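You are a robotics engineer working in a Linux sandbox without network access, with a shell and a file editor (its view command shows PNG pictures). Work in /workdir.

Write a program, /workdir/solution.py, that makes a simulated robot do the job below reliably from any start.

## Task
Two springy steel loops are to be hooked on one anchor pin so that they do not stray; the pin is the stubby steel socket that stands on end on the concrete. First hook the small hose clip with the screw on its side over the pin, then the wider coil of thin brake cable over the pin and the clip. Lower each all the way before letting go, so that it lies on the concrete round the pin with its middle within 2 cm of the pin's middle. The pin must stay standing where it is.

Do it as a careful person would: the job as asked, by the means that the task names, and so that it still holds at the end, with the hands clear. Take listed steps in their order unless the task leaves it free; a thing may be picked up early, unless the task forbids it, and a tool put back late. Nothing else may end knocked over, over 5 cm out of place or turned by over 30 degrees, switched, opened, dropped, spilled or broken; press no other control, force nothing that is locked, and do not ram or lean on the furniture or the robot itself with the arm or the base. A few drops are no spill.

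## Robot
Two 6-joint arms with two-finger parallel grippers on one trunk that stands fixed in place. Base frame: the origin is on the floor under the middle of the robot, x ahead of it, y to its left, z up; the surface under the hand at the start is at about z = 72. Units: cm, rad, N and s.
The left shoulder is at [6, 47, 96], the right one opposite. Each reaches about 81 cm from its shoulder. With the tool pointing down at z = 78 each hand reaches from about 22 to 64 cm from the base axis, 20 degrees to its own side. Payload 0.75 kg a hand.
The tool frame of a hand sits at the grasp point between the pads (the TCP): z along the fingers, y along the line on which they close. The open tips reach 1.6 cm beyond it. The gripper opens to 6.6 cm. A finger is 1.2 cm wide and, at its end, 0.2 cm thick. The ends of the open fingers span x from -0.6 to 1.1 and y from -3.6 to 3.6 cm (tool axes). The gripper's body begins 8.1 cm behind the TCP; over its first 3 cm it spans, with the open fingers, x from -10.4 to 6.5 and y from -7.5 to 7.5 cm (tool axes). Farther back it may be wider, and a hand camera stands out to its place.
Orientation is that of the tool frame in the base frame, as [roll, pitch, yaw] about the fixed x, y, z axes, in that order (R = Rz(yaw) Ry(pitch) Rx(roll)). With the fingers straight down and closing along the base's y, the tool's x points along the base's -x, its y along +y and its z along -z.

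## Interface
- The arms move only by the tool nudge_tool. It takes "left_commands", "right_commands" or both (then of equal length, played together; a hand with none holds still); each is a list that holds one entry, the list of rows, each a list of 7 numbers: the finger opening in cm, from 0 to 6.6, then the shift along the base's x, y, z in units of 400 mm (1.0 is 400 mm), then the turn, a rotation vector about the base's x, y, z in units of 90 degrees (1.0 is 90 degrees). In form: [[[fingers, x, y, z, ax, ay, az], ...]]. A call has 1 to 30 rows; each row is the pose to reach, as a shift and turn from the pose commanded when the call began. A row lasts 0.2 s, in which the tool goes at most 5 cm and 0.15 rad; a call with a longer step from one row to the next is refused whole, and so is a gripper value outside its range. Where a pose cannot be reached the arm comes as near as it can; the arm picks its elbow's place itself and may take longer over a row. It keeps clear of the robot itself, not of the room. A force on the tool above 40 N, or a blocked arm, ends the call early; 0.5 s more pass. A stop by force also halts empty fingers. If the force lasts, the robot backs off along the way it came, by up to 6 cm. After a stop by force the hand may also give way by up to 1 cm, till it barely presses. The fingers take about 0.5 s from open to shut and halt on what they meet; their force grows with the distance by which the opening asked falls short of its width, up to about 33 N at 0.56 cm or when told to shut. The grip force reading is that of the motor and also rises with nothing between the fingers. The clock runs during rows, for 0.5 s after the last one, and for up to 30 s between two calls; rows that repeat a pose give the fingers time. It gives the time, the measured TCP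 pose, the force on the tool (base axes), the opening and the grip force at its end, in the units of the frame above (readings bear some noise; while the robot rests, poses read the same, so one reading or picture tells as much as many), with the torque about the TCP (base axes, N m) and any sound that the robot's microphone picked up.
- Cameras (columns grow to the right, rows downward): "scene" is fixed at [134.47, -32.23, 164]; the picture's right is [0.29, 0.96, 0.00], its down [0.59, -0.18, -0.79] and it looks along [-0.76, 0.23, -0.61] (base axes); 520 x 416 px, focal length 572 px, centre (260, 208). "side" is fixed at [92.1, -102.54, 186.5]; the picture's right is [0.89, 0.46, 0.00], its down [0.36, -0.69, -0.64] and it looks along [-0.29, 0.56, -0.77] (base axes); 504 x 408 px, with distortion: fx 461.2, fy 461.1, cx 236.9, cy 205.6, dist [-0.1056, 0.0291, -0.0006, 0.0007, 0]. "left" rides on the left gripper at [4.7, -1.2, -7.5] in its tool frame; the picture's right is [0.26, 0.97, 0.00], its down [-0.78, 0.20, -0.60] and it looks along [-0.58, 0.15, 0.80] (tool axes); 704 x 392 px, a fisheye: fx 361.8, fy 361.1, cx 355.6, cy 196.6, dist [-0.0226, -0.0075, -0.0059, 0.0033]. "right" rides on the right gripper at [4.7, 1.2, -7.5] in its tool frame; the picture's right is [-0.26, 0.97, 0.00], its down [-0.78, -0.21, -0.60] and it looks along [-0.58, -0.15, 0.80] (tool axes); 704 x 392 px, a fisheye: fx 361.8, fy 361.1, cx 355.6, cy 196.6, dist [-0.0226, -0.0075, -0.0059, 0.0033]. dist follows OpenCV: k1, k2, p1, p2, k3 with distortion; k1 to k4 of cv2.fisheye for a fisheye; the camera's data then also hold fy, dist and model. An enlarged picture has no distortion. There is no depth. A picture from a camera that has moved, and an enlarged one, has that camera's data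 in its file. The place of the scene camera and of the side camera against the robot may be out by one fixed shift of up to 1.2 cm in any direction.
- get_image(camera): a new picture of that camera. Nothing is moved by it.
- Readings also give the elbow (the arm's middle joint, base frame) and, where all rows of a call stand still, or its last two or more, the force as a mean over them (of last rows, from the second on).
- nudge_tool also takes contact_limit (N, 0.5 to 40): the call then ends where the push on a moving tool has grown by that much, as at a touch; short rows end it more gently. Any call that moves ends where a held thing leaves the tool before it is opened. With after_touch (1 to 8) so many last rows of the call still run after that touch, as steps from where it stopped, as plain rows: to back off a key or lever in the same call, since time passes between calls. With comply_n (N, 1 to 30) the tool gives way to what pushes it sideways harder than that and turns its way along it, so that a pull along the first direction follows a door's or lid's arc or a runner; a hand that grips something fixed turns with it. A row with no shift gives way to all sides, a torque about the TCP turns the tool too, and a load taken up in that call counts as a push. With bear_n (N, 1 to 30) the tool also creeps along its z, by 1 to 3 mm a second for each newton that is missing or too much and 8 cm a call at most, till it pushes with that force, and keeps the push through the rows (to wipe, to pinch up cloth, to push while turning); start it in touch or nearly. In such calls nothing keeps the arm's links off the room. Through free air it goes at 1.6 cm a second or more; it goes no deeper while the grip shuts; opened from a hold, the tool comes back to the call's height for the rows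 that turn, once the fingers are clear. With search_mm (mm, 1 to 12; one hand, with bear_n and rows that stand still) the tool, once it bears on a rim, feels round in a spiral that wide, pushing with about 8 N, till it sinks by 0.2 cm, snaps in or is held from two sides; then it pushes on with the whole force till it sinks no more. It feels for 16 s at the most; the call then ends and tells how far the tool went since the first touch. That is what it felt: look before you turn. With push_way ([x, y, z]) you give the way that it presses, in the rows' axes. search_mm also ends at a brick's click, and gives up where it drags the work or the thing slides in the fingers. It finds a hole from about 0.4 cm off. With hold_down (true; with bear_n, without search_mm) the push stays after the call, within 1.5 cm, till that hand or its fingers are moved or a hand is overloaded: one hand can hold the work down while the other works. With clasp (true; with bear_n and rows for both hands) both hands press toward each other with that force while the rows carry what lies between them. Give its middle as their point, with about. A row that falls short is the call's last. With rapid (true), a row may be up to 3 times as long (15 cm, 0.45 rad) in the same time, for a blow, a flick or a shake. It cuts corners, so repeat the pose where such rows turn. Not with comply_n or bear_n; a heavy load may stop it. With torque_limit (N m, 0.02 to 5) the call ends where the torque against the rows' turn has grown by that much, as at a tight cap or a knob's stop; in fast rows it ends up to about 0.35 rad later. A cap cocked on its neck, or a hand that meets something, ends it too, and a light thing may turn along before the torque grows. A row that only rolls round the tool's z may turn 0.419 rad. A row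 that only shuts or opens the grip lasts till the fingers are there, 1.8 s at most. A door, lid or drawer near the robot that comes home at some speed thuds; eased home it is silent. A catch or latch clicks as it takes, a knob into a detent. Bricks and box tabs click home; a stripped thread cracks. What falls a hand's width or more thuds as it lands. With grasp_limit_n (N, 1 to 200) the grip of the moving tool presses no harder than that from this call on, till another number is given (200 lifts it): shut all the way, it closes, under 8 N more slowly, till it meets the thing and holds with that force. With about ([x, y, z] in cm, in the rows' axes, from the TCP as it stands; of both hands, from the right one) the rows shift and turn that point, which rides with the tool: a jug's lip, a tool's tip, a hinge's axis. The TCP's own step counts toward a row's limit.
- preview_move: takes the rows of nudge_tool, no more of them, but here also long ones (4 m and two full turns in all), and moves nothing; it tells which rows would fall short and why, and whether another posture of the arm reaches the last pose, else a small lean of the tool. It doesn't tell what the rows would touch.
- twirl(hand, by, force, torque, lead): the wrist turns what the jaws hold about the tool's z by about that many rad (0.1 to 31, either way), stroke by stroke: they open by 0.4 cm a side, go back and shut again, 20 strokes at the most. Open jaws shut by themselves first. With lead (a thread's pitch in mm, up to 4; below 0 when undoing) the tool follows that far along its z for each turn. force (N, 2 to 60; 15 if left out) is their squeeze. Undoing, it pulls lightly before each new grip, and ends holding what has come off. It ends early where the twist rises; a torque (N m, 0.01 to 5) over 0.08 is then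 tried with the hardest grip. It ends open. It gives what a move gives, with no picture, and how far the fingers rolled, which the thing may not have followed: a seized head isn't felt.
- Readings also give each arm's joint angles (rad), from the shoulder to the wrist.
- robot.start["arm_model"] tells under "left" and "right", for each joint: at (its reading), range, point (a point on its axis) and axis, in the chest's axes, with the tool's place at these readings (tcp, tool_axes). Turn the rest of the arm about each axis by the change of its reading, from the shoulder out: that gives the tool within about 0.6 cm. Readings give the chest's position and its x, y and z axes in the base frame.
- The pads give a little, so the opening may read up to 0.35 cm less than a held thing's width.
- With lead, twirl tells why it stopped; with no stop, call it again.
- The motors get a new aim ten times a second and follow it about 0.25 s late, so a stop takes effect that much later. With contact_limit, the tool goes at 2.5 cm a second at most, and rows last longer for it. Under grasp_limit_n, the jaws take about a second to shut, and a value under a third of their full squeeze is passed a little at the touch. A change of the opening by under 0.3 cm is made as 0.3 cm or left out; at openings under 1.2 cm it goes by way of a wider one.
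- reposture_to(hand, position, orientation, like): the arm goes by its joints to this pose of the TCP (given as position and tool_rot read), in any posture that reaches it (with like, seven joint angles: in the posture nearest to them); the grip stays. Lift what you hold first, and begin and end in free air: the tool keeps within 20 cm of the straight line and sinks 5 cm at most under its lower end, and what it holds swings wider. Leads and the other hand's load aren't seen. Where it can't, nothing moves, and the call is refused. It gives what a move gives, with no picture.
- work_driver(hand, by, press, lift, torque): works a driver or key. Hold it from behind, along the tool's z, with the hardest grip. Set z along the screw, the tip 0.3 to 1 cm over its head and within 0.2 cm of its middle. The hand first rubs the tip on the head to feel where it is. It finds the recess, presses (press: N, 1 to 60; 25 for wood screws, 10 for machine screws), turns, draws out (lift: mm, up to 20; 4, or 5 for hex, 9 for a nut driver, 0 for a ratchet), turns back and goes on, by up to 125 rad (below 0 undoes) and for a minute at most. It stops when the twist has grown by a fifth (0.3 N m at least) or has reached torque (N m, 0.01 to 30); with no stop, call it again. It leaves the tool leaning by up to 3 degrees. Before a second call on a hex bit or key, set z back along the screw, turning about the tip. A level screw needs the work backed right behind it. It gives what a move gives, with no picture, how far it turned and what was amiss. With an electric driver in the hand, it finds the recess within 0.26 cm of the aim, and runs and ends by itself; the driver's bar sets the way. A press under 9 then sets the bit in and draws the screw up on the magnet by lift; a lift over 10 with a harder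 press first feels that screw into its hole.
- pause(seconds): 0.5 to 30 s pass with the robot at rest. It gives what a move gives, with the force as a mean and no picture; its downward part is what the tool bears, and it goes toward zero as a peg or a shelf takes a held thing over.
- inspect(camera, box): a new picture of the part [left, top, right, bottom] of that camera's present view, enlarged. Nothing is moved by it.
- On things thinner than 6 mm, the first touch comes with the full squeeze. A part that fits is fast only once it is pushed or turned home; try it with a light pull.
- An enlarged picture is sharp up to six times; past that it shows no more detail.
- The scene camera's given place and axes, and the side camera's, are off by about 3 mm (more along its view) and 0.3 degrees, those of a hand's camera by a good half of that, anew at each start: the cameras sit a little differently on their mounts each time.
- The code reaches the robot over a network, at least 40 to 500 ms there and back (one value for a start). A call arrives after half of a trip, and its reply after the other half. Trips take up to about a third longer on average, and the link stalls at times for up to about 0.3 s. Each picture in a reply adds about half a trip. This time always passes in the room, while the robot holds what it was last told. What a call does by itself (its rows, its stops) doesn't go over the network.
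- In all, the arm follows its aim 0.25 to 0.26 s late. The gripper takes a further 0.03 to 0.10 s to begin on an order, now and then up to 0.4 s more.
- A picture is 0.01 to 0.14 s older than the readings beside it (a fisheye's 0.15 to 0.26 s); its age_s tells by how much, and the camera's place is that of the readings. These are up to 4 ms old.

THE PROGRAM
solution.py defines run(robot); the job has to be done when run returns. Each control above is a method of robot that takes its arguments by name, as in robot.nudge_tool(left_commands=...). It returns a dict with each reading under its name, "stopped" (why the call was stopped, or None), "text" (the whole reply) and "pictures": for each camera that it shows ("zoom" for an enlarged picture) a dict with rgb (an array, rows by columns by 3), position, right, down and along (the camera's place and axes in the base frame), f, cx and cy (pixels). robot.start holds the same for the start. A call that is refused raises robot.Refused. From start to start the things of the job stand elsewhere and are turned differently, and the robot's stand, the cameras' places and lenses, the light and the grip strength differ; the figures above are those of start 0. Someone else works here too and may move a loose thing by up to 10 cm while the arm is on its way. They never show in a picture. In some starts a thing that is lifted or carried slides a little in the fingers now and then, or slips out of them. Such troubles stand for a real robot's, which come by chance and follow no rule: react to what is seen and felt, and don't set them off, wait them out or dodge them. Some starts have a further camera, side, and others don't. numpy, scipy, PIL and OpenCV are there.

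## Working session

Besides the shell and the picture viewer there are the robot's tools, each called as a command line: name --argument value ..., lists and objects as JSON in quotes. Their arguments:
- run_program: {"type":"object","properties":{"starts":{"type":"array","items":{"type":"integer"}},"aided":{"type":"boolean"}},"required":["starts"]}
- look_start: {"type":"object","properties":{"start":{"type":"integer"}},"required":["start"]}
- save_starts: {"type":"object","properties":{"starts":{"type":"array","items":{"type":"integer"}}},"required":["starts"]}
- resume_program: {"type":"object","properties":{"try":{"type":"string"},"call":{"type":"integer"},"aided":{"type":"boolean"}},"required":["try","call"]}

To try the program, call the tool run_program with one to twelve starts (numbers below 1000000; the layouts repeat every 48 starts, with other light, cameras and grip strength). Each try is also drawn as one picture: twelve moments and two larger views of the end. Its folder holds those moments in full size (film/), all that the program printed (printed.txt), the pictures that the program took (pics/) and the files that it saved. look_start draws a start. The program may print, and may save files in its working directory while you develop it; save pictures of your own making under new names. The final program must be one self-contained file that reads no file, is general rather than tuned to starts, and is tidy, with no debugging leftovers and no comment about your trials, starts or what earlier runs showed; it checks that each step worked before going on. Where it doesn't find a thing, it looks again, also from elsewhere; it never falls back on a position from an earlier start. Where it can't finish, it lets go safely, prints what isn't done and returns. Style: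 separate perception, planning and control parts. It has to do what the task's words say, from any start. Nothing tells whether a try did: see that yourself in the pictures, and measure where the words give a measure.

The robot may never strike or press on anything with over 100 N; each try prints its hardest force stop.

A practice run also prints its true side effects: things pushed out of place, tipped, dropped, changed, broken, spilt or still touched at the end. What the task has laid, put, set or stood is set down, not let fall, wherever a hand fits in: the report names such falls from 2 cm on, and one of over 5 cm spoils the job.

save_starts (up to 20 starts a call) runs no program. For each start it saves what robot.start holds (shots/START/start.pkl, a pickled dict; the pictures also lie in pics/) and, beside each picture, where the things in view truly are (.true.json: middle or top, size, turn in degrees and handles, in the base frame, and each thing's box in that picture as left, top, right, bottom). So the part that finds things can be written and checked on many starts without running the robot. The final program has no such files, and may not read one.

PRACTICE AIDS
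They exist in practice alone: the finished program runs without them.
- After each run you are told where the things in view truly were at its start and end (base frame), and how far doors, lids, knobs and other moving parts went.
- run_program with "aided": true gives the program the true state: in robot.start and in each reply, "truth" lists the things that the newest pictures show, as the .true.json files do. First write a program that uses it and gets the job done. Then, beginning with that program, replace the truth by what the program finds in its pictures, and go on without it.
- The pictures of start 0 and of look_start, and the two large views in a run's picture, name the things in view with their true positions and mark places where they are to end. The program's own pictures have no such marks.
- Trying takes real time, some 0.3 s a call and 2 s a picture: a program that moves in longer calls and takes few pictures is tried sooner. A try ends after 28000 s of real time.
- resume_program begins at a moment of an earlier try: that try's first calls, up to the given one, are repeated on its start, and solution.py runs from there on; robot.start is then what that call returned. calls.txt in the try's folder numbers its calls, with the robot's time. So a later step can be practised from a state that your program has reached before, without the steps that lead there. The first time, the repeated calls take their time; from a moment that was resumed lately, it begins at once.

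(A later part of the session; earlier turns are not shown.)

run_program --starts '[63,73,79,94,95,55,57,58,59,62]' --aided true

```text
start 63: the program ran to its end; ended at 441 s after 227 calls; force stops 0; side effects: none; picture: runs/016_start63/film.png
truly, at the start (base frame, cm): hose clip middle [34.0, 18.7, 72.6], turned -177.0 degrees; concrete work stage top [60.0, 7.0, 72.0], turned -90.0 degrees; coiled brake cable middle [33.5, -23.0, 72.2], turned -130.0 degrees; socket middle [38.7, 6.7, 73.4], turned -90.0 degrees; screwdriver middle [65.8, 16.1, 72.8], turned -152.0 degrees; pliers handle middle [62.7, -21.4, 72.5], turned to 0.0 degrees (shut 0.0, open 28.0); pliers handle middle [61.8, -27.0, 72.6], turned to 0.0 degrees (shut 0.0, open 28.0); black pliers middle [62.5, -22.5, 72.5], turned 10.0 degrees; 13 mm spanner middle [59.1, -34.0, 72.3], turned -177.0 degrees; red pliers middle [62.3, -29.2, 72.6], turned 2.0 degrees; steel pin middle [67.9, 0.1, 72.3], turned -177.0 degrees; 22 mm washer middle [71.2, 20.4, 72.1], turned -90.0 degrees; 10 mm spanner middle [73.0, 7.8, 72.3], turned 152.0 degrees; freewheel middle [74.8, -30.9, 73.9], turned -80.0 degrees; crank dust cap middle [75.0, 10.0, 72.4], turned -90.0 degrees; open tin middle [28.0, -54.0, 75.7], turned -90.0 degrees
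truly, at the end (base frame, cm): hose clip middle [38.4, 7.1, 72.6], turned -145.0 degrees; concrete work stage top [60.0, 7.0, 72.0], turned -90.0 degrees; coiled brake cable middle [38.0, 7.1, 72.2], turned 19.0 degrees; open tin middle [28.0, -54.0, 75.7], turned -90.0 degrees; socket middle [38.7, 6.7, 73.4], turned -90.0 degrees; 13 mm spanner middle [59.1, -34.0, 72.3], turned -177.0 degrees; red pliers middle [62.3, -29.2, 72.6], turned 2.0 degrees; pliers handle middle [61.8, -27.0, 72.6], turned to 0.0 degrees (shut 0.0, open 28.0); black pliers middle [62.5, -22.5, 72.5], turned 10.0 degrees; pliers handle middle [62.7, -21.4, 72.5], turned to 0.0 degrees (shut 0.0, open 28.0); pedal middle [36.3, -69.1, 73.0], turned -10.0 degrees; screwdriver middle [65.8, 16.1, 72.8], turned -152.0 degrees; pedal platform middle [36.0, -70.4, 73.0], turned to 0.0 degrees (shut 0.0, open 360.0)
truly, parts that move: pliers handle turns from 0 (shut) to 28 (open) degrees: 0 at the start, 0 to 0 on the way, 0 at the end; pliers handle turns from 0 (shut) to 28 (open) degrees: 0 at the start, 0 to 0 on the way, 0 at the end; pedal platform turns from 0 (shut) to 360 (open) degrees: 0 at the start, 0 to 0 on the way, 0 at the end
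Trying the hose clip again: stopped in row 3 (left hand): the held thing left the tool; the commanded pose is now the measured one
Trying the hose clip again: stopped in row 6 (left hand): the held thing left the tool; the commanded pose is now the measured one
Trying the hose clip again: stopped in row 4 (left hand): the held thing left the tool; the commanded pose is now the measured one
Both loops lie round the pin.

start 73: the program ran to its end; ended at 266 s after 126 calls; force stops 0; side effects: none; picture: runs/016_start73/film.png
truly, at the start (base frame, cm): hose clip middle [48.2, 18.1, 72.6], turned -23.0 degrees; concrete work stage top [60.0, 17.0, 72.0], turned -90.0 degrees; coiled brake cable middle [46.7, -9.0, 72.2], turned -91.0 degrees; socket middle [37.9, 12.6, 73.4], turned -90.0 degrees; screwdriver middle [65.8, 26.1, 72.8], turned -152.0 degrees; 22 mm washer middle [71.2, 30.4, 72.1], turned -90.0 degrees; steel pin middle [67.9, 10.1, 72.3], turned -177.0 degrees; 10 mm spanner middle [73.0, 17.8, 72.3], turned 152.0 degrees; pliers handle middle [62.7, -11.4, 72.5], turned to 0.0 degrees (shut 0.0, open 28.0); pliers handle middle [61.8, -17.0, 72.6], turned to 0.0 degrees (shut 0.0, open 28.0); black pliers middle [62.5, -12.5, 72.5], turned 10.0 degrees; 13 mm spanner middle [59.1, -24.0, 72.3], turned -177.0 degrees; red pliers middle [62.3, -19.2, 72.6], turned 2.0 degrees; crank dust cap middle [75.0, 20.0, 72.4], turned -90.0 degrees; crank dust cap middle [74.2, 13.4, 72.4], turned -90.0 degrees; 15 mm spanner middle [74.6, 44.7, 72.4], turned 165.0 degrees
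truly, at the end (base frame, cm): hose clip middle [37.9, 12.2, 72.6], turned 11.0 degrees; concrete work stage top [60.0, 17.0, 72.0], turned -90.0 degrees; coiled brake cable middle [38.1, 11.7, 72.2], turned 11.0 degrees; open tin middle [28.0, -44.0, 75.7], turned -90.0 degrees; socket middle [37.9, 12.6, 73.4], turned -90.0 degrees; pedal middle [36.3, -59.1, 73.0], turned -10.0 degrees; pedal platform middle [36.0, -60.4, 73.0], turned to 0.0 degrees (shut 0.0, open 360.0); 13 mm spanner middle [59.1, -24.0, 72.3], turned -177.0 degrees; screwdriver middle [65.8, 26.1, 72.8], turned -152.0 degrees; red pliers middle [62.3, -19.2, 72.6], turned 2.0 degrees; pliers handle middle [61.8, -17.0, 72.6], turned to 0.0 degrees (shut 0.0, open 28.0); grease jar middle [67.6, -44.5, 77.3], turned -90.0 degrees; black pliers middle [62.5, -12.5, 72.5], turned 10.0 degrees; pliers handle middle [62.7, -11.4, 72.5], turned to 0.0 degrees (shut 0.0, open 28.0)
truly, parts that move: pliers handle turns from 0 (shut) to 28 (open) degrees: 0 at the start, 0 to 0 on the way, 0 at the end; pliers handle turns from 0 (shut) to 28 (open) degrees: 0 at the start, 0 to 0 on the way, 0 at the end; pedal platform turns from 0 (shut) to 360 (open) degrees: 0 at the start, 0 to 0 on the way, 0 at the end; pliers handle turns from 0 (shut) to 28 (open) degrees: 0 at the start, 0 to 0 on the way, 0 at the end
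Both loops lie round the pin.

start 79: the program ran to its end; ended at 244 s after 129 calls; force stops 0; side effects: none; picture: runs/016_start79/film.png
truly, at the start (base frame, cm): hose clip middle [31.8, 9.6, 72.6], turned -95.0 degrees; concrete work stage top [60.0, 7.0, 72.0], turned -90.0 degrees; coiled brake cable middle [44.4, -26.0, 72.2], turned -2.0 degrees; socket middle [52.2, -1.9, 73.4], turned -90.0 degrees; screwdriver middle [65.8, 16.0, 72.8], turned -152.0 degrees; steel pin middle [67.9, 0.1, 72.3], turned -177.0 degrees; 22 mm washer middle [71.2, 20.4, 72.1], turned -90.0 degrees; 10 mm spanner middle [73.0, 7.8, 72.3], turned 152.0 degrees; 13 mm spanner middle [59.1, -34.0, 72.3], turned -177.0 degrees; pliers handle middle [61.8, -27.0, 72.6], turned to 0.0 degrees (shut 0.0, open 28.0); red pliers middle [62.3, -29.2, 72.6], turned 2.0 degrees; pliers handle middle [62.7, -21.4, 72.5], turned to 0.0 degrees (shut 0.0, open 28.0); black pliers middle [62.5, -22.5, 72.5], turned 10.0 degrees; crank dust cap middle [75.0, 10.0, 72.4], turned -90.0 degrees; crank dust cap middle [74.2, 3.4, 72.4], turned -90.0 degrees; open tin middle [28.0, -54.0, 75.7], turned -90.0 degrees
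truly, at the end (base frame, cm): hose clip middle [51.9, -1.9, 72.6], turned -75.0 degrees; concrete work stage top [60.0, 7.0, 72.0], turned -90.0 degrees; coiled brake cable middle [51.8, -2.4, 72.2], turned -96.0 degrees; open tin middle [28.0, -54.0, 75.7], turned -90.0 degrees; 13 mm spanner middle [59.1, -34.0, 72.3], turned -177.0 degrees; red pliers middle [62.3, -29.2, 72.6], turned 2.0 degrees; pliers handle middle [61.8, -27.0, 72.6], turned to 0.0 degrees (shut 0.0, open 28.0); black pliers middle [62.5, -22.5, 72.5], turned 10.0 degrees; pliers handle middle [62.7, -21.4, 72.5], turned to 0.0 degrees (shut 0.0, open 28.0); pedal middle [36.3, -69.1, 73.0], turned -10.0 degrees; screwdriver middle [65.8, 16.0, 72.8], turned -152.0 degrees; socket middle [52.2, -1.9, 73.4], turned -90.0 degrees; pedal platform middle [36.0, -70.4, 73.0], turned to 0.0 degrees (shut 0.0, open 360.0)
truly, parts that move: pliers handle turns from 0 (shut) to 28 (open) degrees: 0 at the start, 0 to 0 on the way, 0 at the end; pliers handle turns from 0 (shut) to 28 (open) degrees: 0 at the start, 0 to 0 on the way, 0 at the end; pedal platform turns from 0 (shut) to 360 (open) degrees: 0 at the start, 0 to 0 on the way, 0 at the end; pliers handle turns from 0 (shut) to 28 (open) degrees: 0 at the start, 0 to 0 on the way, 0 at the end
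Both loops lie round the pin.

start 94: the program ran to its end; ended at 244 s after 140 calls; force stops 0; side effects: none; picture: runs/016_start94/film.png
truly, at the start (base frame, cm): hose clip middle [40.7, 20.5, 72.6], turned -131.0 degrees; concrete work stage top [60.0, 12.0, 72.0], turned -90.0 degrees; coiled brake cable middle [41.6, -6.9, 72.2], turned -171.0 degrees; socket middle [34.8, 7.4, 73.4], turned -90.0 degrees; pliers handle middle [62.7, -16.4, 72.5], turned to 0.0 degrees (shut 0.0, open 28.0); black pliers middle [62.5, -17.5, 72.5], turned 10.0 degrees; pliers handle middle [61.8, -22.0, 72.6], turned to 0.0 degrees (shut 0.0, open 28.0); screwdriver middle [65.8, 21.0, 72.8], turned -152.0 degrees; red pliers middle [62.3, -24.2, 72.6], turned 2.0 degrees; 13 mm spanner middle [59.1, -29.0, 72.3], turned -177.0 degrees; steel pin middle [67.9, 5.1, 72.3], turned -177.0 degrees; 22 mm washer middle [71.2, 25.4, 72.1], turned -90.0 degrees; 10 mm spanner middle [73.0, 12.8, 72.3], turned 152.0 degrees; socket wrench middle [75.3, -2.2, 73.0], turned -168.0 degrees; freewheel middle [74.8, -25.9, 73.9], turned -80.0 degrees; crank dust cap middle [75.0, 15.0, 72.4], turned -90.0 degrees
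truly, at the end (base frame, cm): hose clip middle [34.4, 7.9, 72.6], turned -148.0 degrees; concrete work stage top [60.0, 12.0, 72.0], turned -90.0 degrees; coiled brake cable middle [34.2, 7.8, 72.2], turned -162.0 degrees; open tin middle [28.0, -49.0, 75.7], turned -90.0 degrees; socket middle [34.8, 7.4, 73.4], turned -90.0 degrees; 13 mm spanner middle [59.1, -29.0, 72.3], turned -177.0 degrees; pedal middle [36.3, -64.1, 73.0], turned -10.0 degrees; red pliers middle [62.3, -24.2, 72.6], turned 2.0 degrees; pliers handle middle [61.8, -22.0, 72.6], turned to 0.0 degrees (shut 0.0, open 28.0); pedal platform middle [36.0, -65.4, 73.0], turned to 0.0 degrees (shut 0.0, open 360.0); screwdriver middle [65.8, 21.0, 72.8], turned -152.0 degrees; black pliers middle [62.5, -17.5, 72.5], turned 10.0 degrees; pliers handle middle [62.7, -16.4, 72.5], turned to 0.0 degrees (shut 0.0, open 28.0); grease jar middle [67.6, -49.5, 77.3], turned -90.0 degrees
truly, parts that move: pliers handle turns from 0 (shut) to 28 (open) degrees: 0 at the start, 0 to 0 on the way, 0 at the end; pliers handle turns from 0 (shut) to 28 (open) degrees: 0 at the start, 0 to 0 on the way, 0 at the end; pedal platform turns from 0 (shut) to 360 (open) degrees: 0 at the start, 0 to 0 on the way, 0 at the end; pliers handle turns from 0 (shut) to 28 (open) degrees: 0 at the start, 0 to 0 on the way, 0 at the end
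Trying the coil of brake cable again: the coil of brake cable is not where it was
Both loops lie round the pin.

start 95: the program ran to its end; ended at 352 s after 174 calls; force stops 0; side effects: none; picture: runs/016_start95/film.png
truly, at the start (base frame, cm): hose clip middle [50.3, 21.7, 72.6], turned -111.0 degrees; concrete work stage top [60.0, 17.0, 72.0], turned -90.0 degrees; coiled brake cable middle [38.7, -23.5, 72.2], turned 86.0 degrees; socket middle [54.1, -2.6, 73.4], turned -90.0 degrees; 13 mm spanner middle [59.1, -24.0, 72.3], turned -177.0 degrees; pliers handle middle [61.8, -17.0, 72.6], turned to 0.0 degrees (shut 0.0, open 28.0); red pliers middle [62.3, -19.2, 72.6], turned 2.0 degrees; pliers handle middle [62.7, -11.4, 72.5], turned to 0.0 degrees (shut 0.0, open 28.0); black pliers middle [62.5, -12.5, 72.5], turned 10.0 degrees; screwdriver middle [65.8, 26.1, 72.8], turned -152.0 degrees; open tin middle [28.0, -44.0, 75.7], turned -90.0 degrees; steel pin middle [67.9, 10.1, 72.3], turned -177.0 degrees; freewheel middle [74.8, -20.9, 73.9], turned -80.0 degrees; 10 mm spanner middle [73.0, 17.8, 72.3], turned 152.0 degrees; 22 mm washer middle [71.2, 30.4, 72.1], turned -90.0 degrees; crank dust cap middle [74.2, 13.4, 72.4], turned -90.0 degrees
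truly, at the end (base frame, cm): hose clip middle [54.2, -2.1, 72.6], turned 151.0 degrees; concrete work stage top [60.0, 17.0, 72.0], turned -90.0 degrees; coiled brake cable middle [54.2, -1.6, 72.2], turned 179.0 degrees; open tin middle [28.0, -44.0, 75.7], turned -90.0 degrees; pedal middle [36.3, -59.1, 73.0], turned -10.0 degrees; pedal platform middle [36.0, -60.4, 73.0], turned to 0.0 degrees (shut 0.0, open 360.0); 13 mm spanner middle [59.1, -24.0, 72.3], turned -177.0 degrees; screwdriver middle [65.8, 26.1, 72.8], turned -152.0 degrees; red pliers middle [62.3, -19.2, 72.6], turned 2.0 degrees; pliers handle middle [61.8, -17.0, 72.6], turned to 0.0 degrees (shut 0.0, open 28.0); grease jar middle [67.6, -44.5, 77.3], turned -90.0 degrees; socket middle [54.1, -2.6, 73.4], turned -90.0 degrees; black pliers middle [62.5, -12.5, 72.5], turned 10.0 degrees; pliers handle middle [62.7, -11.4, 72.5], turned to 0.0 degrees (shut 0.0, open 28.0)
truly, parts that move: pliers handle turns from 0 (shut) to 28 (open) degrees: 0 at the start, 0 to 0 on the way, 0 at the end; pliers handle turns from 0 (shut) to 28 (open) degrees: 0 at the start, 0 to 0 on the way, 0 at the end; pedal platform turns from 0 (shut) to 360 (open) degrees: 0 at the start, 0 to 0 on the way, 0 at the end; pliers handle turns from 0 (shut) to 28 (open) degrees: 0 at the start, 0 to 0 on the way, 0 at the end
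Both loops lie round the pin.

start 55: the program ran to its end; ended at 263 s after 144 calls; force stops 0; side effects: none; picture: runs/016_start55/film.png
truly, at the start (base frame, cm): hose clip middle [32.5, 26.4, 72.6], turned 167.0 degrees; concrete work stage top [60.0, 17.0, 72.0], turned -90.0 degrees; coiled brake cable middle [44.2, -24.4, 72.2], turned -173.0 degrees; socket middle [36.7, 11.0, 73.4], turned -90.0 degrees; screwdriver middle [65.8, 26.1, 72.8], turned -152.0 degrees; steel pin middle [67.9, 10.1, 72.3], turned -177.0 degrees; 10 mm spanner middle [73.0, 17.8, 72.3], turned 152.0 degrees; pliers handle middle [62.7, -11.4, 72.5], turned to 0.0 degrees (shut 0.0, open 28.0); black pliers middle [62.5, -12.5, 72.5], turned 10.0 degrees; pliers handle middle [61.8, -17.0, 72.6], turned to 0.0 degrees (shut 0.0, open 28.0); 13 mm spanner middle [59.1, -24.0, 72.3], turned -177.0 degrees; 22 mm washer middle [71.2, 30.4, 72.1], turned -90.0 degrees; red pliers middle [62.3, -19.2, 72.6], turned 2.0 degrees; crank dust cap middle [74.2, 13.4, 72.4], turned -90.0 degrees; open tin middle [28.0, -44.0, 75.7], turned -90.0 degrees; crank dust cap middle [75.0, 20.0, 72.4], turned -90.0 degrees
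truly, at the end (base frame, cm): hose clip middle [36.7, 11.2, 72.6], turned 131.0 degrees; concrete work stage top [60.0, 17.0, 72.0], turned -90.0 degrees; coiled brake cable middle [37.1, 11.1, 72.2], turned 156.0 degrees; open tin middle [28.0, -44.0, 75.7], turned -90.0 degrees; socket middle [36.7, 11.0, 73.4], turned -90.0 degrees; pedal middle [36.3, -59.1, 73.0], turned -10.0 degrees; pedal platform middle [36.0, -60.4, 73.0], turned to 0.0 degrees (shut 0.0, open 360.0); 13 mm spanner middle [59.1, -24.0, 72.3], turned -177.0 degrees; screwdriver middle [65.8, 26.1, 72.8], turned -152.0 degrees; red pliers middle [62.3, -19.2, 72.6], turned 2.0 degrees; pliers handle middle [61.8, -17.0, 72.6], turned to 0.0 degrees (shut 0.0, open 28.0); grease jar middle [67.6, -44.5, 77.3], turned -90.0 degrees; black pliers middle [62.5, -12.5, 72.5], turned 10.0 degrees; pliers handle middle [62.7, -11.4, 72.5], turned to 0.0 degrees (shut 0.0, open 28.0)
truly, parts that move: pliers handle turns from 0 (shut) to 28 (open) degrees: 0 at the start, 0 to 0 on the way, 0 at the end; pliers handle turns from 0 (shut) to 28 (open) degrees: 0 at the start, 0 to 0 on the way, 0 at the end; pedal platform turns from 0 (shut) to 360 (open) degrees: 0 at the start, 0 to 0 on the way, 0 at the end; pliers handle turns from 0 (shut) to 28 (open) degrees: 0 at the start, 0 to 0 on the way, 0 at the end
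Trying the hose clip again: the hose clip is not where it was
Both loops lie round the pin.

start 57: the program ran to its end; ended at 336 s after 181 calls; force stops 0; side effects: none; picture: runs/016_start57/film.png
truly, at the start (base frame, cm): hose clip middle [31.2, 20.3, 72.6], turned 92.0 degrees; concrete work stage top [60.0, 12.0, 72.0], turned -90.0 degrees; coiled brake cable middle [42.8, -28.6, 72.2], turned -161.0 degrees; socket middle [47.4, 4.6, 73.4], turned -90.0 degrees; 13 mm spanner middle [59.1, -29.0, 72.3], turned -177.0 degrees; pliers handle middle [61.8, -22.0, 72.6], turned to 0.0 degrees (shut 0.0, open 28.0); pliers handle middle [62.7, -16.4, 72.5], turned to 0.0 degrees (shut 0.0, open 28.0); black pliers middle [62.5, -17.5, 72.5], turned 10.0 degrees; red pliers middle [62.3, -24.2, 72.6], turned 2.0 degrees; open tin middle [28.0, -49.0, 75.7], turned -90.0 degrees; screwdriver middle [65.8, 21.0, 72.8], turned -152.0 degrees; freewheel middle [74.8, -25.9, 73.9], turned -80.0 degrees; steel pin middle [67.9, 5.1, 72.3], turned -177.0 degrees
truly, at the end (base frame, cm): hose clip middle [47.5, 4.3, 72.6], turned 21.0 degrees; concrete work stage top [60.0, 12.0, 72.0], turned -90.0 degrees; coiled brake cable middle [47.2, 3.9, 72.2], turned -38.0 degrees; open tin middle [28.0, -49.0, 75.7], turned -90.0 degrees; 13 mm spanner middle [59.1, -29.0, 72.3], turned -177.0 degrees; pedal middle [36.3, -64.1, 73.0], turned -10.0 degrees; red pliers middle [62.3, -24.2, 72.6], turned 2.0 degrees; socket middle [47.4, 4.6, 73.4], turned -90.0 degrees; pliers handle middle [61.8, -22.0, 72.6], turned to 0.0 degrees (shut 0.0, open 28.0); pedal platform middle [36.0, -65.4, 73.0], turned to 0.0 degrees (shut 0.0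, open 360.0); screwdriver middle [65.8, 21.0, 72.8], turned -152.0 degrees; black pliers middle [62.5, -17.5, 72.5], turned 10.0 degrees; pliers handle middle [62.7, -16.4, 72.5], turned to 0.0 degrees (shut 0.0, open 28.0); grease jar middle [67.6, -49.5, 77.3], turned -90.0 degrees
truly, parts that move: pliers handle turns from 0 (shut) to 28 (open) degrees: 0 at the start, 0 to 0 on the way, 0 at the end; pliers handle turns from 0 (shut) to 28 (open) degrees: 0 at the start, 0 to 0 on the way, 0 at the end; pedal platform turns from 0 (shut) to 360 (open) degrees: 0 at the start, 0 to 0 on the way, 0 at the end; pliers handle turns from 0 (shut) to 28 (open) degrees: 0 at the start, 0 to 0 on the way, 0 at the end
Trying the hose clip again: the hose clip is not where it was
Trying the coil of brake cable again: stopped in row 6 (right hand): the held thing left the tool; the commanded pose is now the measured one
Both loops lie round the pin.

start 58: the program ran to its end; ended at 523 s after 255 calls; force stops 0; side effects: none; picture: runs/016_start58/film.png
truly, at the start (base frame, cm): hose clip middle [41.1, 15.8, 72.6], turned 54.0 degrees; concrete work stage top [60.0, 7.0, 72.0], turned -90.0 degrees; coiled brake cable middle [40.9, -34.3, 72.2], turned -141.0 degrees; 13 mm spanner middle [59.1, -34.0, 72.3], turned -177.0 degrees; socket middle [48.1, 4.6, 73.4], turned -90.0 degrees; red pliers middle [62.3, -29.2, 72.6], turned 2.0 degrees; pliers handle middle [61.8, -27.0, 72.6], turned to 0.0 degrees (shut 0.0, open 28.0); black pliers middle [62.5, -22.5, 72.5], turned 10.0 degrees; pliers handle middle [62.7, -21.4, 72.5], turned to 0.0 degrees (shut 0.0, open 28.0); freewheel middle [74.8, -30.9, 73.9], turned -80.0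 degrees; grease jar middle [67.6, -54.5, 77.3], turned -90.0 degrees; open tin middle [28.0, -54.0, 75.7], turned -90.0 degrees; claw hammer middle [74.0, -42.0, 73.2], turned -35.0 degrees; screwdriver middle [65.8, 16.1, 72.8], turned -152.0 degrees; steel pin middle [67.9, 0.1, 72.3], turned -177.0 degrees; pedal middle [36.3, -69.1, 73.0], turned -10.0 degrees
truly, at the end (base frame, cm): hose clip middle [48.5, 5.1, 72.6], turned 64.0 degrees; concrete work stage top [60.0, 7.0, 72.0], turned -90.0 degrees; coiled brake cable middle [48.1, 4.3, 72.2], turned -82.0 degrees; open tin middle [28.0, -54.0, 75.7], turned -90.0 degrees; 13 mm spanner middle [59.1, -34.0, 72.3], turned -177.0 degrees; red pliers middle [62.3, -29.2, 72.6], turned 2.0 degrees; pliers handle middle [61.8, -27.0, 72.6], turned to 0.0 degrees (shut 0.0, open 28.0); socket middle [48.1, 4.6, 73.4], turned -90.0 degrees; black pliers middle [62.5, -22.5, 72.5], turned 10.0 degrees; pliers handle middle [62.7, -21.4, 72.5], turned to 0.0 degrees (shut 0.0, open 28.0); pedal middle [36.3, -69.1, 73.0], turned -10.0 degrees; screwdriver middle [65.8, 16.1, 72.8], turned -152.0 degrees; pedal platform middle [36.0, -70.4, 73.0], turned to 0.0 degrees (shut 0.0, open 360.0)
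truly, parts that move: pliers handle turns from 0 (shut) to 28 (open) degrees: 0 at the start, 0 to 0 on the way, 0 at the end; pliers handle turns from 0 (shut) to 28 (open) degrees: 0 at the start, 0 to 0 on the way, 0 at the end; pedal platform turns from 0 (shut) to 360 (open) degrees: 0 at the start, 0 to 0 on the way, 0 at the end; pliers handle turns from 0 (shut) to 28 (open) degrees: 0 at the start, 0 to 0 on the way, 0 at the end
Trying the hose clip again: the hose clip is not where it was
Trying the coil of brake cable again: stopped in row 2 (right hand): the held thing left the tool; the commanded pose is now the measured one
Trying the coil of brake cable again: the fingers missed the coil of brake cable
Trying the coil of brake cable again: stopped in row 3 (left hand): the held thing left the tool; the commanded pose is now the measured one
Both loops lie round the pin.

start 59: the program ran to its end; ended at 228 s after 121 calls; force stops 0; side effects: none; picture: runs/016_start59/film.png
truly, at the start (base frame, cm): hose clip middle [31.0, 12.3, 72.6], turned 115.0 degrees; concrete work stage top [60.0, 7.0, 72.0], turned -90.0 degrees; coiled brake cable middle [37.7, -19.3, 72.2], turned -176.0 degrees; socket middle [40.0, -9.0, 73.4], turned -90.0 degrees; screwdriver middle [65.8, 16.0, 72.8], turned -152.0 degrees; pliers handle middle [62.7, -21.4, 72.5], turned to 0.0 degrees (shut 0.0, open 28.0); black pliers middle [62.5, -22.5, 72.5], turned 10.0 degrees; pliers handle middle [61.8, -27.0, 72.6], turned to 0.0 degrees (shut 0.0, open 28.0); 13 mm spanner middle [59.1, -34.0, 72.3], turned -177.0 degrees; red pliers middle [62.3, -29.2, 72.6], turned 2.0 degrees; steel pin middle [67.9, 0.1, 72.3], turned -177.0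 degrees; 22 mm washer middle [71.2, 20.4, 72.1], turned -90.0 degrees; 10 mm spanner middle [73.0, 7.8, 72.3], turned 152.0 degrees; crank dust cap middle [75.0, 10.0, 72.4], turned -90.0 degrees; crank dust cap middle [74.2, 3.4, 72.4], turned -90.0 degrees
truly, at the end (base frame, cm): hose clip middle [40.2, -9.2, 72.6], turned 45.0 degrees; concrete work stage top [60.0, 7.0, 72.0], turned -90.0 degrees; coiled brake cable middle [40.5, -9.3, 72.2], turned 114.0 degrees; open tin middle [28.0, -54.0, 75.7], turned -90.0 degrees; socket middle [40.0, -9.0, 73.4], turned -90.0 degrees; 13 mm spanner middle [59.1, -34.0, 72.3], turned -177.0 degrees; red pliers middle [62.3, -29.2, 72.6], turned 2.0 degrees; pliers handle middle [61.8, -27.0, 72.6], turned to 0.0 degrees (shut 0.0, open 28.0); black pliers middle [62.5, -22.5, 72.5], turned 10.0 degrees; pliers handle middle [62.7, -21.4, 72.5], turned to 0.0 degrees (shut 0.0, open 28.0); pedal middle [36.3, -69.1, 73.0], turned -10.0 degrees; screwdriver middle [65.8, 16.0, 72.8], turned -152.0 degrees; pedal platform middle [36.0, -70.4, 73.0], turned to 0.0 degrees (shut 0.0, open 360.0)
truly, parts that move: pliers handle turns from 0 (shut) to 28 (open) degrees: 0 at the start, 0 to 0 on the way, 0 at the end; pliers handle turns from 0 (shut) to 28 (open) degrees: 0 at the start, 0 to 0 on the way, 0 at the end; pedal platform turns from 0 (shut) to 360 (open) degrees: 0 at the start, 0 to 0 on the way, 0 at the end
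Both loops lie round the pin.

start 62: the program ran to its end; ended at 277 s after 149 calls; force stops 0; side effects: none; picture: runs/016_start62/film.png
truly, at the start (base frame, cm): hose clip middle [37.8, 19.3, 72.6], turned -6.0 degrees; concrete work stage top [60.0, 12.0, 72.0], turned -90.0 degrees; coiled brake cable middle [31.8, -14.1, 72.2], turned -11.0 degrees; socket middle [50.7, 2.9, 73.4], turned -90.0 degrees; pliers handle middle [62.7, -16.4, 72.5], turned to 0.0 degrees (shut 0.0, open 28.0); black pliers middle [62.5, -17.5, 72.5], turned 10.0 degrees; pliers handle middle [61.8, -22.0, 72.6], turned to 0.0 degrees (shut 0.0, open 28.0); 13 mm spanner middle [59.1, -29.0, 72.3], turned -177.0 degrees; red pliers middle [62.3, -24.2, 72.6], turned 2.0 degrees; screwdriver middle [65.8, 21.0, 72.8], turned -152.0 degrees; steel pin middle [67.9, 5.1, 72.3], turned -177.0 degrees
truly, at the end (base frame, cm): hose clip middle [51.1, 2.8, 72.6], turned 72.0 degrees; concrete work stage top [60.0, 12.0, 72.0], turned -90.0 degrees; coiled brake cable middle [51.3, 2.3, 72.2], turned 85.0 degrees; open tin middle [28.0, -49.0, 75.7], turned -90.0 degrees; 13 mm spanner middle [59.1, -29.0, 72.3], turned -177.0 degrees; pedal middle [36.3, -64.1, 73.0], turned -10.0 degrees; red pliers middle [62.3, -24.2, 72.6], turned 2.0 degrees; pedal platform middle [36.0, -65.4, 73.0], turned to 0.0 degrees (shut 0.0, open 360.0); pliers handle middle [61.8, -22.0, 72.6], turned to 0.0 degrees (shut 0.0, open 28.0); screwdriver middle [65.8, 21.0, 72.8], turned -152.0 degrees; socket middle [50.7, 2.9, 73.4], turned -90.0 degrees; black pliers middle [62.5, -17.5, 72.5], turned 10.0 degrees; pliers handle middle [62.7, -16.4, 72.5], turned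 to 0.0 degrees (shut 0.0, open 28.0); grease jar middle [67.6, -49.5, 77.3], turned -90.0 degrees
truly, parts that move: pliers handle turns from 0 (shut) to 28 (open) degrees: 0 at the start, 0 to 0 on the way, 0 at the end; pliers handle turns from 0 (shut) to 28 (open) degrees: 0 at the start, 0 to 0 on the way, 0 at the end; pedal platform turns from 0 (shut) to 360 (open) degrees: 0 at the start, 0 to 0 on the way, 0 at the end; pliers handle turns from 0 (shut) to 28 (open) degrees: 0 at the start, 0 to 0 on the way, 0 at the end
Trying the hose clip again: the hose clip is not where it was
Both loops lie round the pin.
```

```bash
cd /workdir; python dev/land.py 016 | cut -c1-110; for s in 63 58; do echo == $s; grep -E "PLAN|PRINT|STOPPED|CHECK|> (carry|line_up|set_down)|width|  touch" runs/016_start$s/notes.txt | cut -c1-140 | sed 's/coil of brake cable/coil/g; s/; the comm.*//'; done | head -90; grep -B14 "fingers missed" runs/016_start58/notes.txt | cut -c1-160 | sed 's/coil of brake cable/coil/g'
```

```text
start55 clip l L21 y  31 off [ 0.00  0.00] land [-0.26 -0.14] | axis [-0.31 -0.00] last [ 0.15 -0.29] rest [-0
start55 coil r L24 y  54 off [ 0.30  0.00] land [ 0.06  0.06] | axis [ 0.31 -0.42] last [ 0.13  0.22] rest [-0
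start57 clip l L10 y -46 off [ 0.00  0.00] land [ 0.05  0.03] | axis [ 0.21  0.21] last [ 0.19 -0.17] rest [-0
start57 coil r L24 y  83 off [ 0.00 -0.60] land [-0.11 -0.01] | axis [ 0.31 -0.00] last [ 0.17  0.22] rest [-0
start58 clip l L 7 y -45 off [ 0.00  0.00] land [-0.02  0.02] | axis [-0.00 -0.31] last [ 0.20 -0.23] rest [-0
start58 coil l L24 y  -5 off [ 0.30 -0.30] land [-0.16  0.04] | axis [-0.21 -0.31] last [ 0.20 -0.25] rest [-0
start59 clip r L21 y -25 off [ 0.00  0.00] land [-0.05  0.14] | axis [-0.10 -0.42] last [ 0.24  0.23] rest [-0
start59 coil r L 0 y -49 off [ 0.60  0.00] land [-0.11 -0.26] | axis [-0.21 -0.31] last [ 0.22  0.14] rest [-0
start62 clip l L18 y -45 off [ 0.00  0.00] land [ 0.15  0.00] | axis [ 0.10  0.10] last [ 0.30 -0.20] rest [-0
start62 coil l L24 y -21 off [ 0.60 -0.60] land [ 0.12 -0.14] | axis [ 0.10  0.10] last [ 0.26 -0.23] rest [-0
start63 clip l L 0 y -51 off [ 0.00  0.00] land [ 0.02 -0.01] | axis [ 0.10  0.10] last [ 0.23 -0.33] rest [-0
start63 coil r L18 y  98 off [-0.60  0.30] land [ 0.01  0.12] | axis [-0.00  0.21] last [ 0.10  0.23] rest [-0
start73 clip l L 0 y -48 off [ 0.00  0.00] land [-0.03 -0.01] | axis [-0.10 -0.21] last [ 0.30 -0.34] rest [-0
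start73 coil r L28 y  94 off [ 0.00 -0.60] land [ 0.30 -0.22] | axis [ 0.31  0.21] last [ 0.20  0.18] rest [-0
start79 clip r L24 y  36 off [ 0.00  0.00] land [ 0.19  0.15] | axis [ 0.21 -0.21] last [ 0.35  0.27] rest [-0
start79 coil r L18 y  12 off [-0.30 -0.30] land [ 0.14 -0.21] | axis [ 0.10 -0.21] last [ 0.20  0.20] rest [-0
start94 clip l L 0 y -54 off [ 0.00  0.00] land [-0.16  0.10] | axis [ 0.21  0.10] last [ 0.21 -0.29] rest [-0
start94 coil r L14 y  94 off [-0.60  0.30] land [ 0.12  0.08] | axis [ 0.10 -0.21] last [ 0.11  0.27] rest [-0
start95 clip r L24 y  42 off [ 0.00  0.00] land [-0.09  0.17] | axis [-0.00  0.00] last [ 0.16  0.22] rest [-0
start95 coil r L24 y  42 off [ 0.00  0.90] land [-0.03  0.06] | axis [-0.00  0.00] last [ 0.24  0.27] rest [-0
rms land 0.18315294155431958 -axis 0.30385623041260645 -last 0.3508062143121185 -both 0.4279079875650779
== 63
 21 PLAN hose clip left pin [38.93  6.73 72.  ] lean 0.0 yaws [-62. -51.] aside -0.0 open 6.6 lift 0.0 off [0. 0. 0.] cost 1.5 screw 90.0
 40   touch 0.06
 41   width 4.08 14.7
 43 > carry
 44 STOPPED stopped in row 3 (left hand): the held thing left the tool
 45   width 3.17 0.0
 47 PRINT Trying the hose clip again: stopped in row 3 (left hand): the held thing left the tool
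 54 PLAN hose clip left pin [38.94  6.76 72.  ] lean 0.0 yaws [-64. -51.] aside -0.0 open 6.6 lift 0.0 off [0. 0. 0.] cost 1.3 screw 90.0
 72   touch 0.09
 73   width 4.08 13.9
 74 STOPPED stopped in row 6 (left hand): the held thing left the tool
 75   width 3.72 0.1
 77 PRINT Trying the hose clip again: stopped in row 6 (left hand): the held thing left the tool
 84 PLAN hose clip left pin [38.9   6.75 72.  ] lean 0.0 yaws [-55. -51.] aside -0.0 open 6.6 lift 0.0 off [0. 0. 0.] cost 1.2 screw 98.0
104   touch 0.09
105   width 4.06 14.4
107 > carry
109 STOPPED stopped in row 4 (left hand): the held thing left the tool
110   width 2.6 0.0
112 PRINT Trying the hose clip again: stopped in row 4 (left hand): the held thing left the tool
119 PLAN hose clip left pin [38.91  6.72 72.  ] lean 0.0 yaws [-56. -51.] aside -0.0 open 6.6 lift 0.0 off [0. 0. 0.] cost 1.0 screw 114.0
138   touch 0.09
139   width 4.08 14.5
141 > carry
144 > line_up
148 > set_down 
162   touch -0.13
163   width 5.59 0.2
167 CHECK hose clip True [ 0.02 -0.01  0.  ] gap []
170 PLAN coil right pin [38.95  6.77 72.  ] lean 18.0 yaws [-54.  98.] aside -3.98 open 2.4 lift 0.0 off [-0.6  0.3  0. ] cos
190   touch -0.12
191   width 0.68 30.0
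193 > carry
197 > line_up
203 > set_down 
218   touch -0.35
219   width 1.51 0.6
226 CHECK hose clip True [ 0.02 -0.02  0.  ] gap []
226 CHECK coil True [-0.59  0.42  0.  ] gap [np.float64(0.79)]
226 PRINT Both loops lie round the pin.
== 58
 23 PLAN hose clip left pin [47.86  4.51 72.  ] lean 7.0 yaws [ -2. -45.] aside -0.0 open 6.6 lift 0.0 off [0. 0. 0.] cost 2.5 screw 328.0
 32 PRINT Trying the hose clip again: the hose clip is not where it was
 40 PLAN hose clip left pin [47.89  4.47 72.  ] lean 7.0 yaws [-60. -45.] aside -0.0 open 6.6 lift 0.0 off [0. 0. 0.] cost 3.9 screw 324.0
 62   touch -0.11
 63   width 4.0 16.0
 65 > carry
 68 > line_up
 72 > set_down 
 86   touch -0.21
 87   width 5.42 0.1
 91 CHECK hose clip True [-0.02  0.02  0.  ] gap []
 94 PLAN coil right pin [47.92  4.51 72.  ] lean 28.0 yaws [116.  11.] aside 3.98 open 2.4 lift 0.0 off [ 0.3 -0.6  0. ] cost
113   touch -0.2
114   width 0.55 32.4
116 > carry
119 > line_up
123 > set_down 
124 STOPPED stopped in row 2 (right hand): the held thing left the tool
125   width 1.39 0.1
127 PRINT Trying the coil again: stopped in row 2 (right hand): the held thing left the tool
135 CHECK hose clip True [-0.02  0.03  0.  ] gap []
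135 PLAN coil left pin [47.9   4.47 72.  ] lean 10.0 yaws [-29. -37.] aside -3.98 open 2.4 lift 0.0 off [0.6 0.  0. ] cost 6.
156   touch -0.55
157   width 0.0 25.3
158   width 1.39 0.1
159 PRINT Trying the coil again: the fingers missed the coil
166 CHECK hose clip True [-0.01  0.03  0.  ] gap []
166 PLAN coil left pin [47.88  4.51 72.  ] lean 21.0 yaws [-109.  -13.] aside 3.98 open 1.6 lift 0.0 off [ 0.3 -0.6  0. ] cos
188   touch -0.28
189   width 0.64 32.7
190 STOPPED stopped in row 3 (left hand): the held thing left the tool
191   width 1.39 0.0
193 PRINT Trying the coil again: stopped in row 3 (left hand): the held thing left the tool
201 CHECK hose clip True [-0.14  0.24  0.  ] gap []
201 PLAN coil left pin [47.9   4.52 72.  ] lean 24.0 yaws [-132.   -5.] aside 3.98 open 2.4 lift 0.0 off [ 0.3 -0.3  0. ] cos
221   touch -0.23
222   width 0.55 33.5
224 > carry
227 > line_up
233 > set_down 
248   touch -0.23
249   width 1.36 0.1
254 CHECK hose clip True [0.09 0.65 0.  ] gap []
254 CHECK coil True [ 0.14 -0.26  0.  ] gap [np.float64(0.39)]
254 PRINT Both loops lie round the pin.
152 l to [50.04  8.63 73.94] err [ 0.12 -0.09  0.24] [-0.2 -0.3  0.1] q [0.99 1.05 0.92] F [4.0, -4.6, 4.8] w 2.38 
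153 l to [49.97  8.7  73.7 ] err [ 0.07 -0.04  0.21] [-0.1 -0.2  0.1] q [0.99 1.05 0.93] F [-1.9, -0.2, 5.3] w 2.38 
154 l to [49.9   8.76 73.45] err [ 0.14 -0.1   0.45] [-0.2 -0.4  0.1] q [0.99 1.05 0.93] F [7.3, -7.0, 7.0] w 2.38 
155 l to [49.82  8.82 73.2 ] err [ 0.22 -0.16  0.69] [-0.6 -0.5  0.2] q [0.99 1.06 0.93] F [1.7, -2.6, 8.2] w 2.38 
156   still [ 0.12 -0.09  0.36] F [-14.1, 14.5, 1.5] lag [-0.08 -3.04  0.15 -0.07 -0.85 -0.26] bias [-0.1  -0.83 -0.93 -0.04  0.37 -0.25]
156   touch -0.55
156 > fingers 
157   still [ 0.18 -0.17  0.02] F [6.0, -5.8, -1.7] lag [-0.09 -3.1   0.19 -0.05  0.41 -0.38] bias [-0.1  -0.83 -0.93 -0.04  0.37 -0.25]
157   width 0.0 25.3
157 > back_out
157 > fingers 
158   still [0.02 0.1  0.04] F [-3.1, 2.8, -0.7] lag [ 0.09 -3.1   0.39 -0.16 -0.18 -0.43] bias [-0.1  -0.83 -0.93 -0.04  0.37 -0.25]
158   width 1.39 0.1
159 l to [50.36  8.5  80.63] err [ 0.03 -0.05  0.03] [ 0.2  0.4 -0.1] q [0.89 1.01 1.07] F [-0.9, 1.5, -8.3] w 1.39 
159 PRINT Trying the coil again: the fingers missed the coil
```

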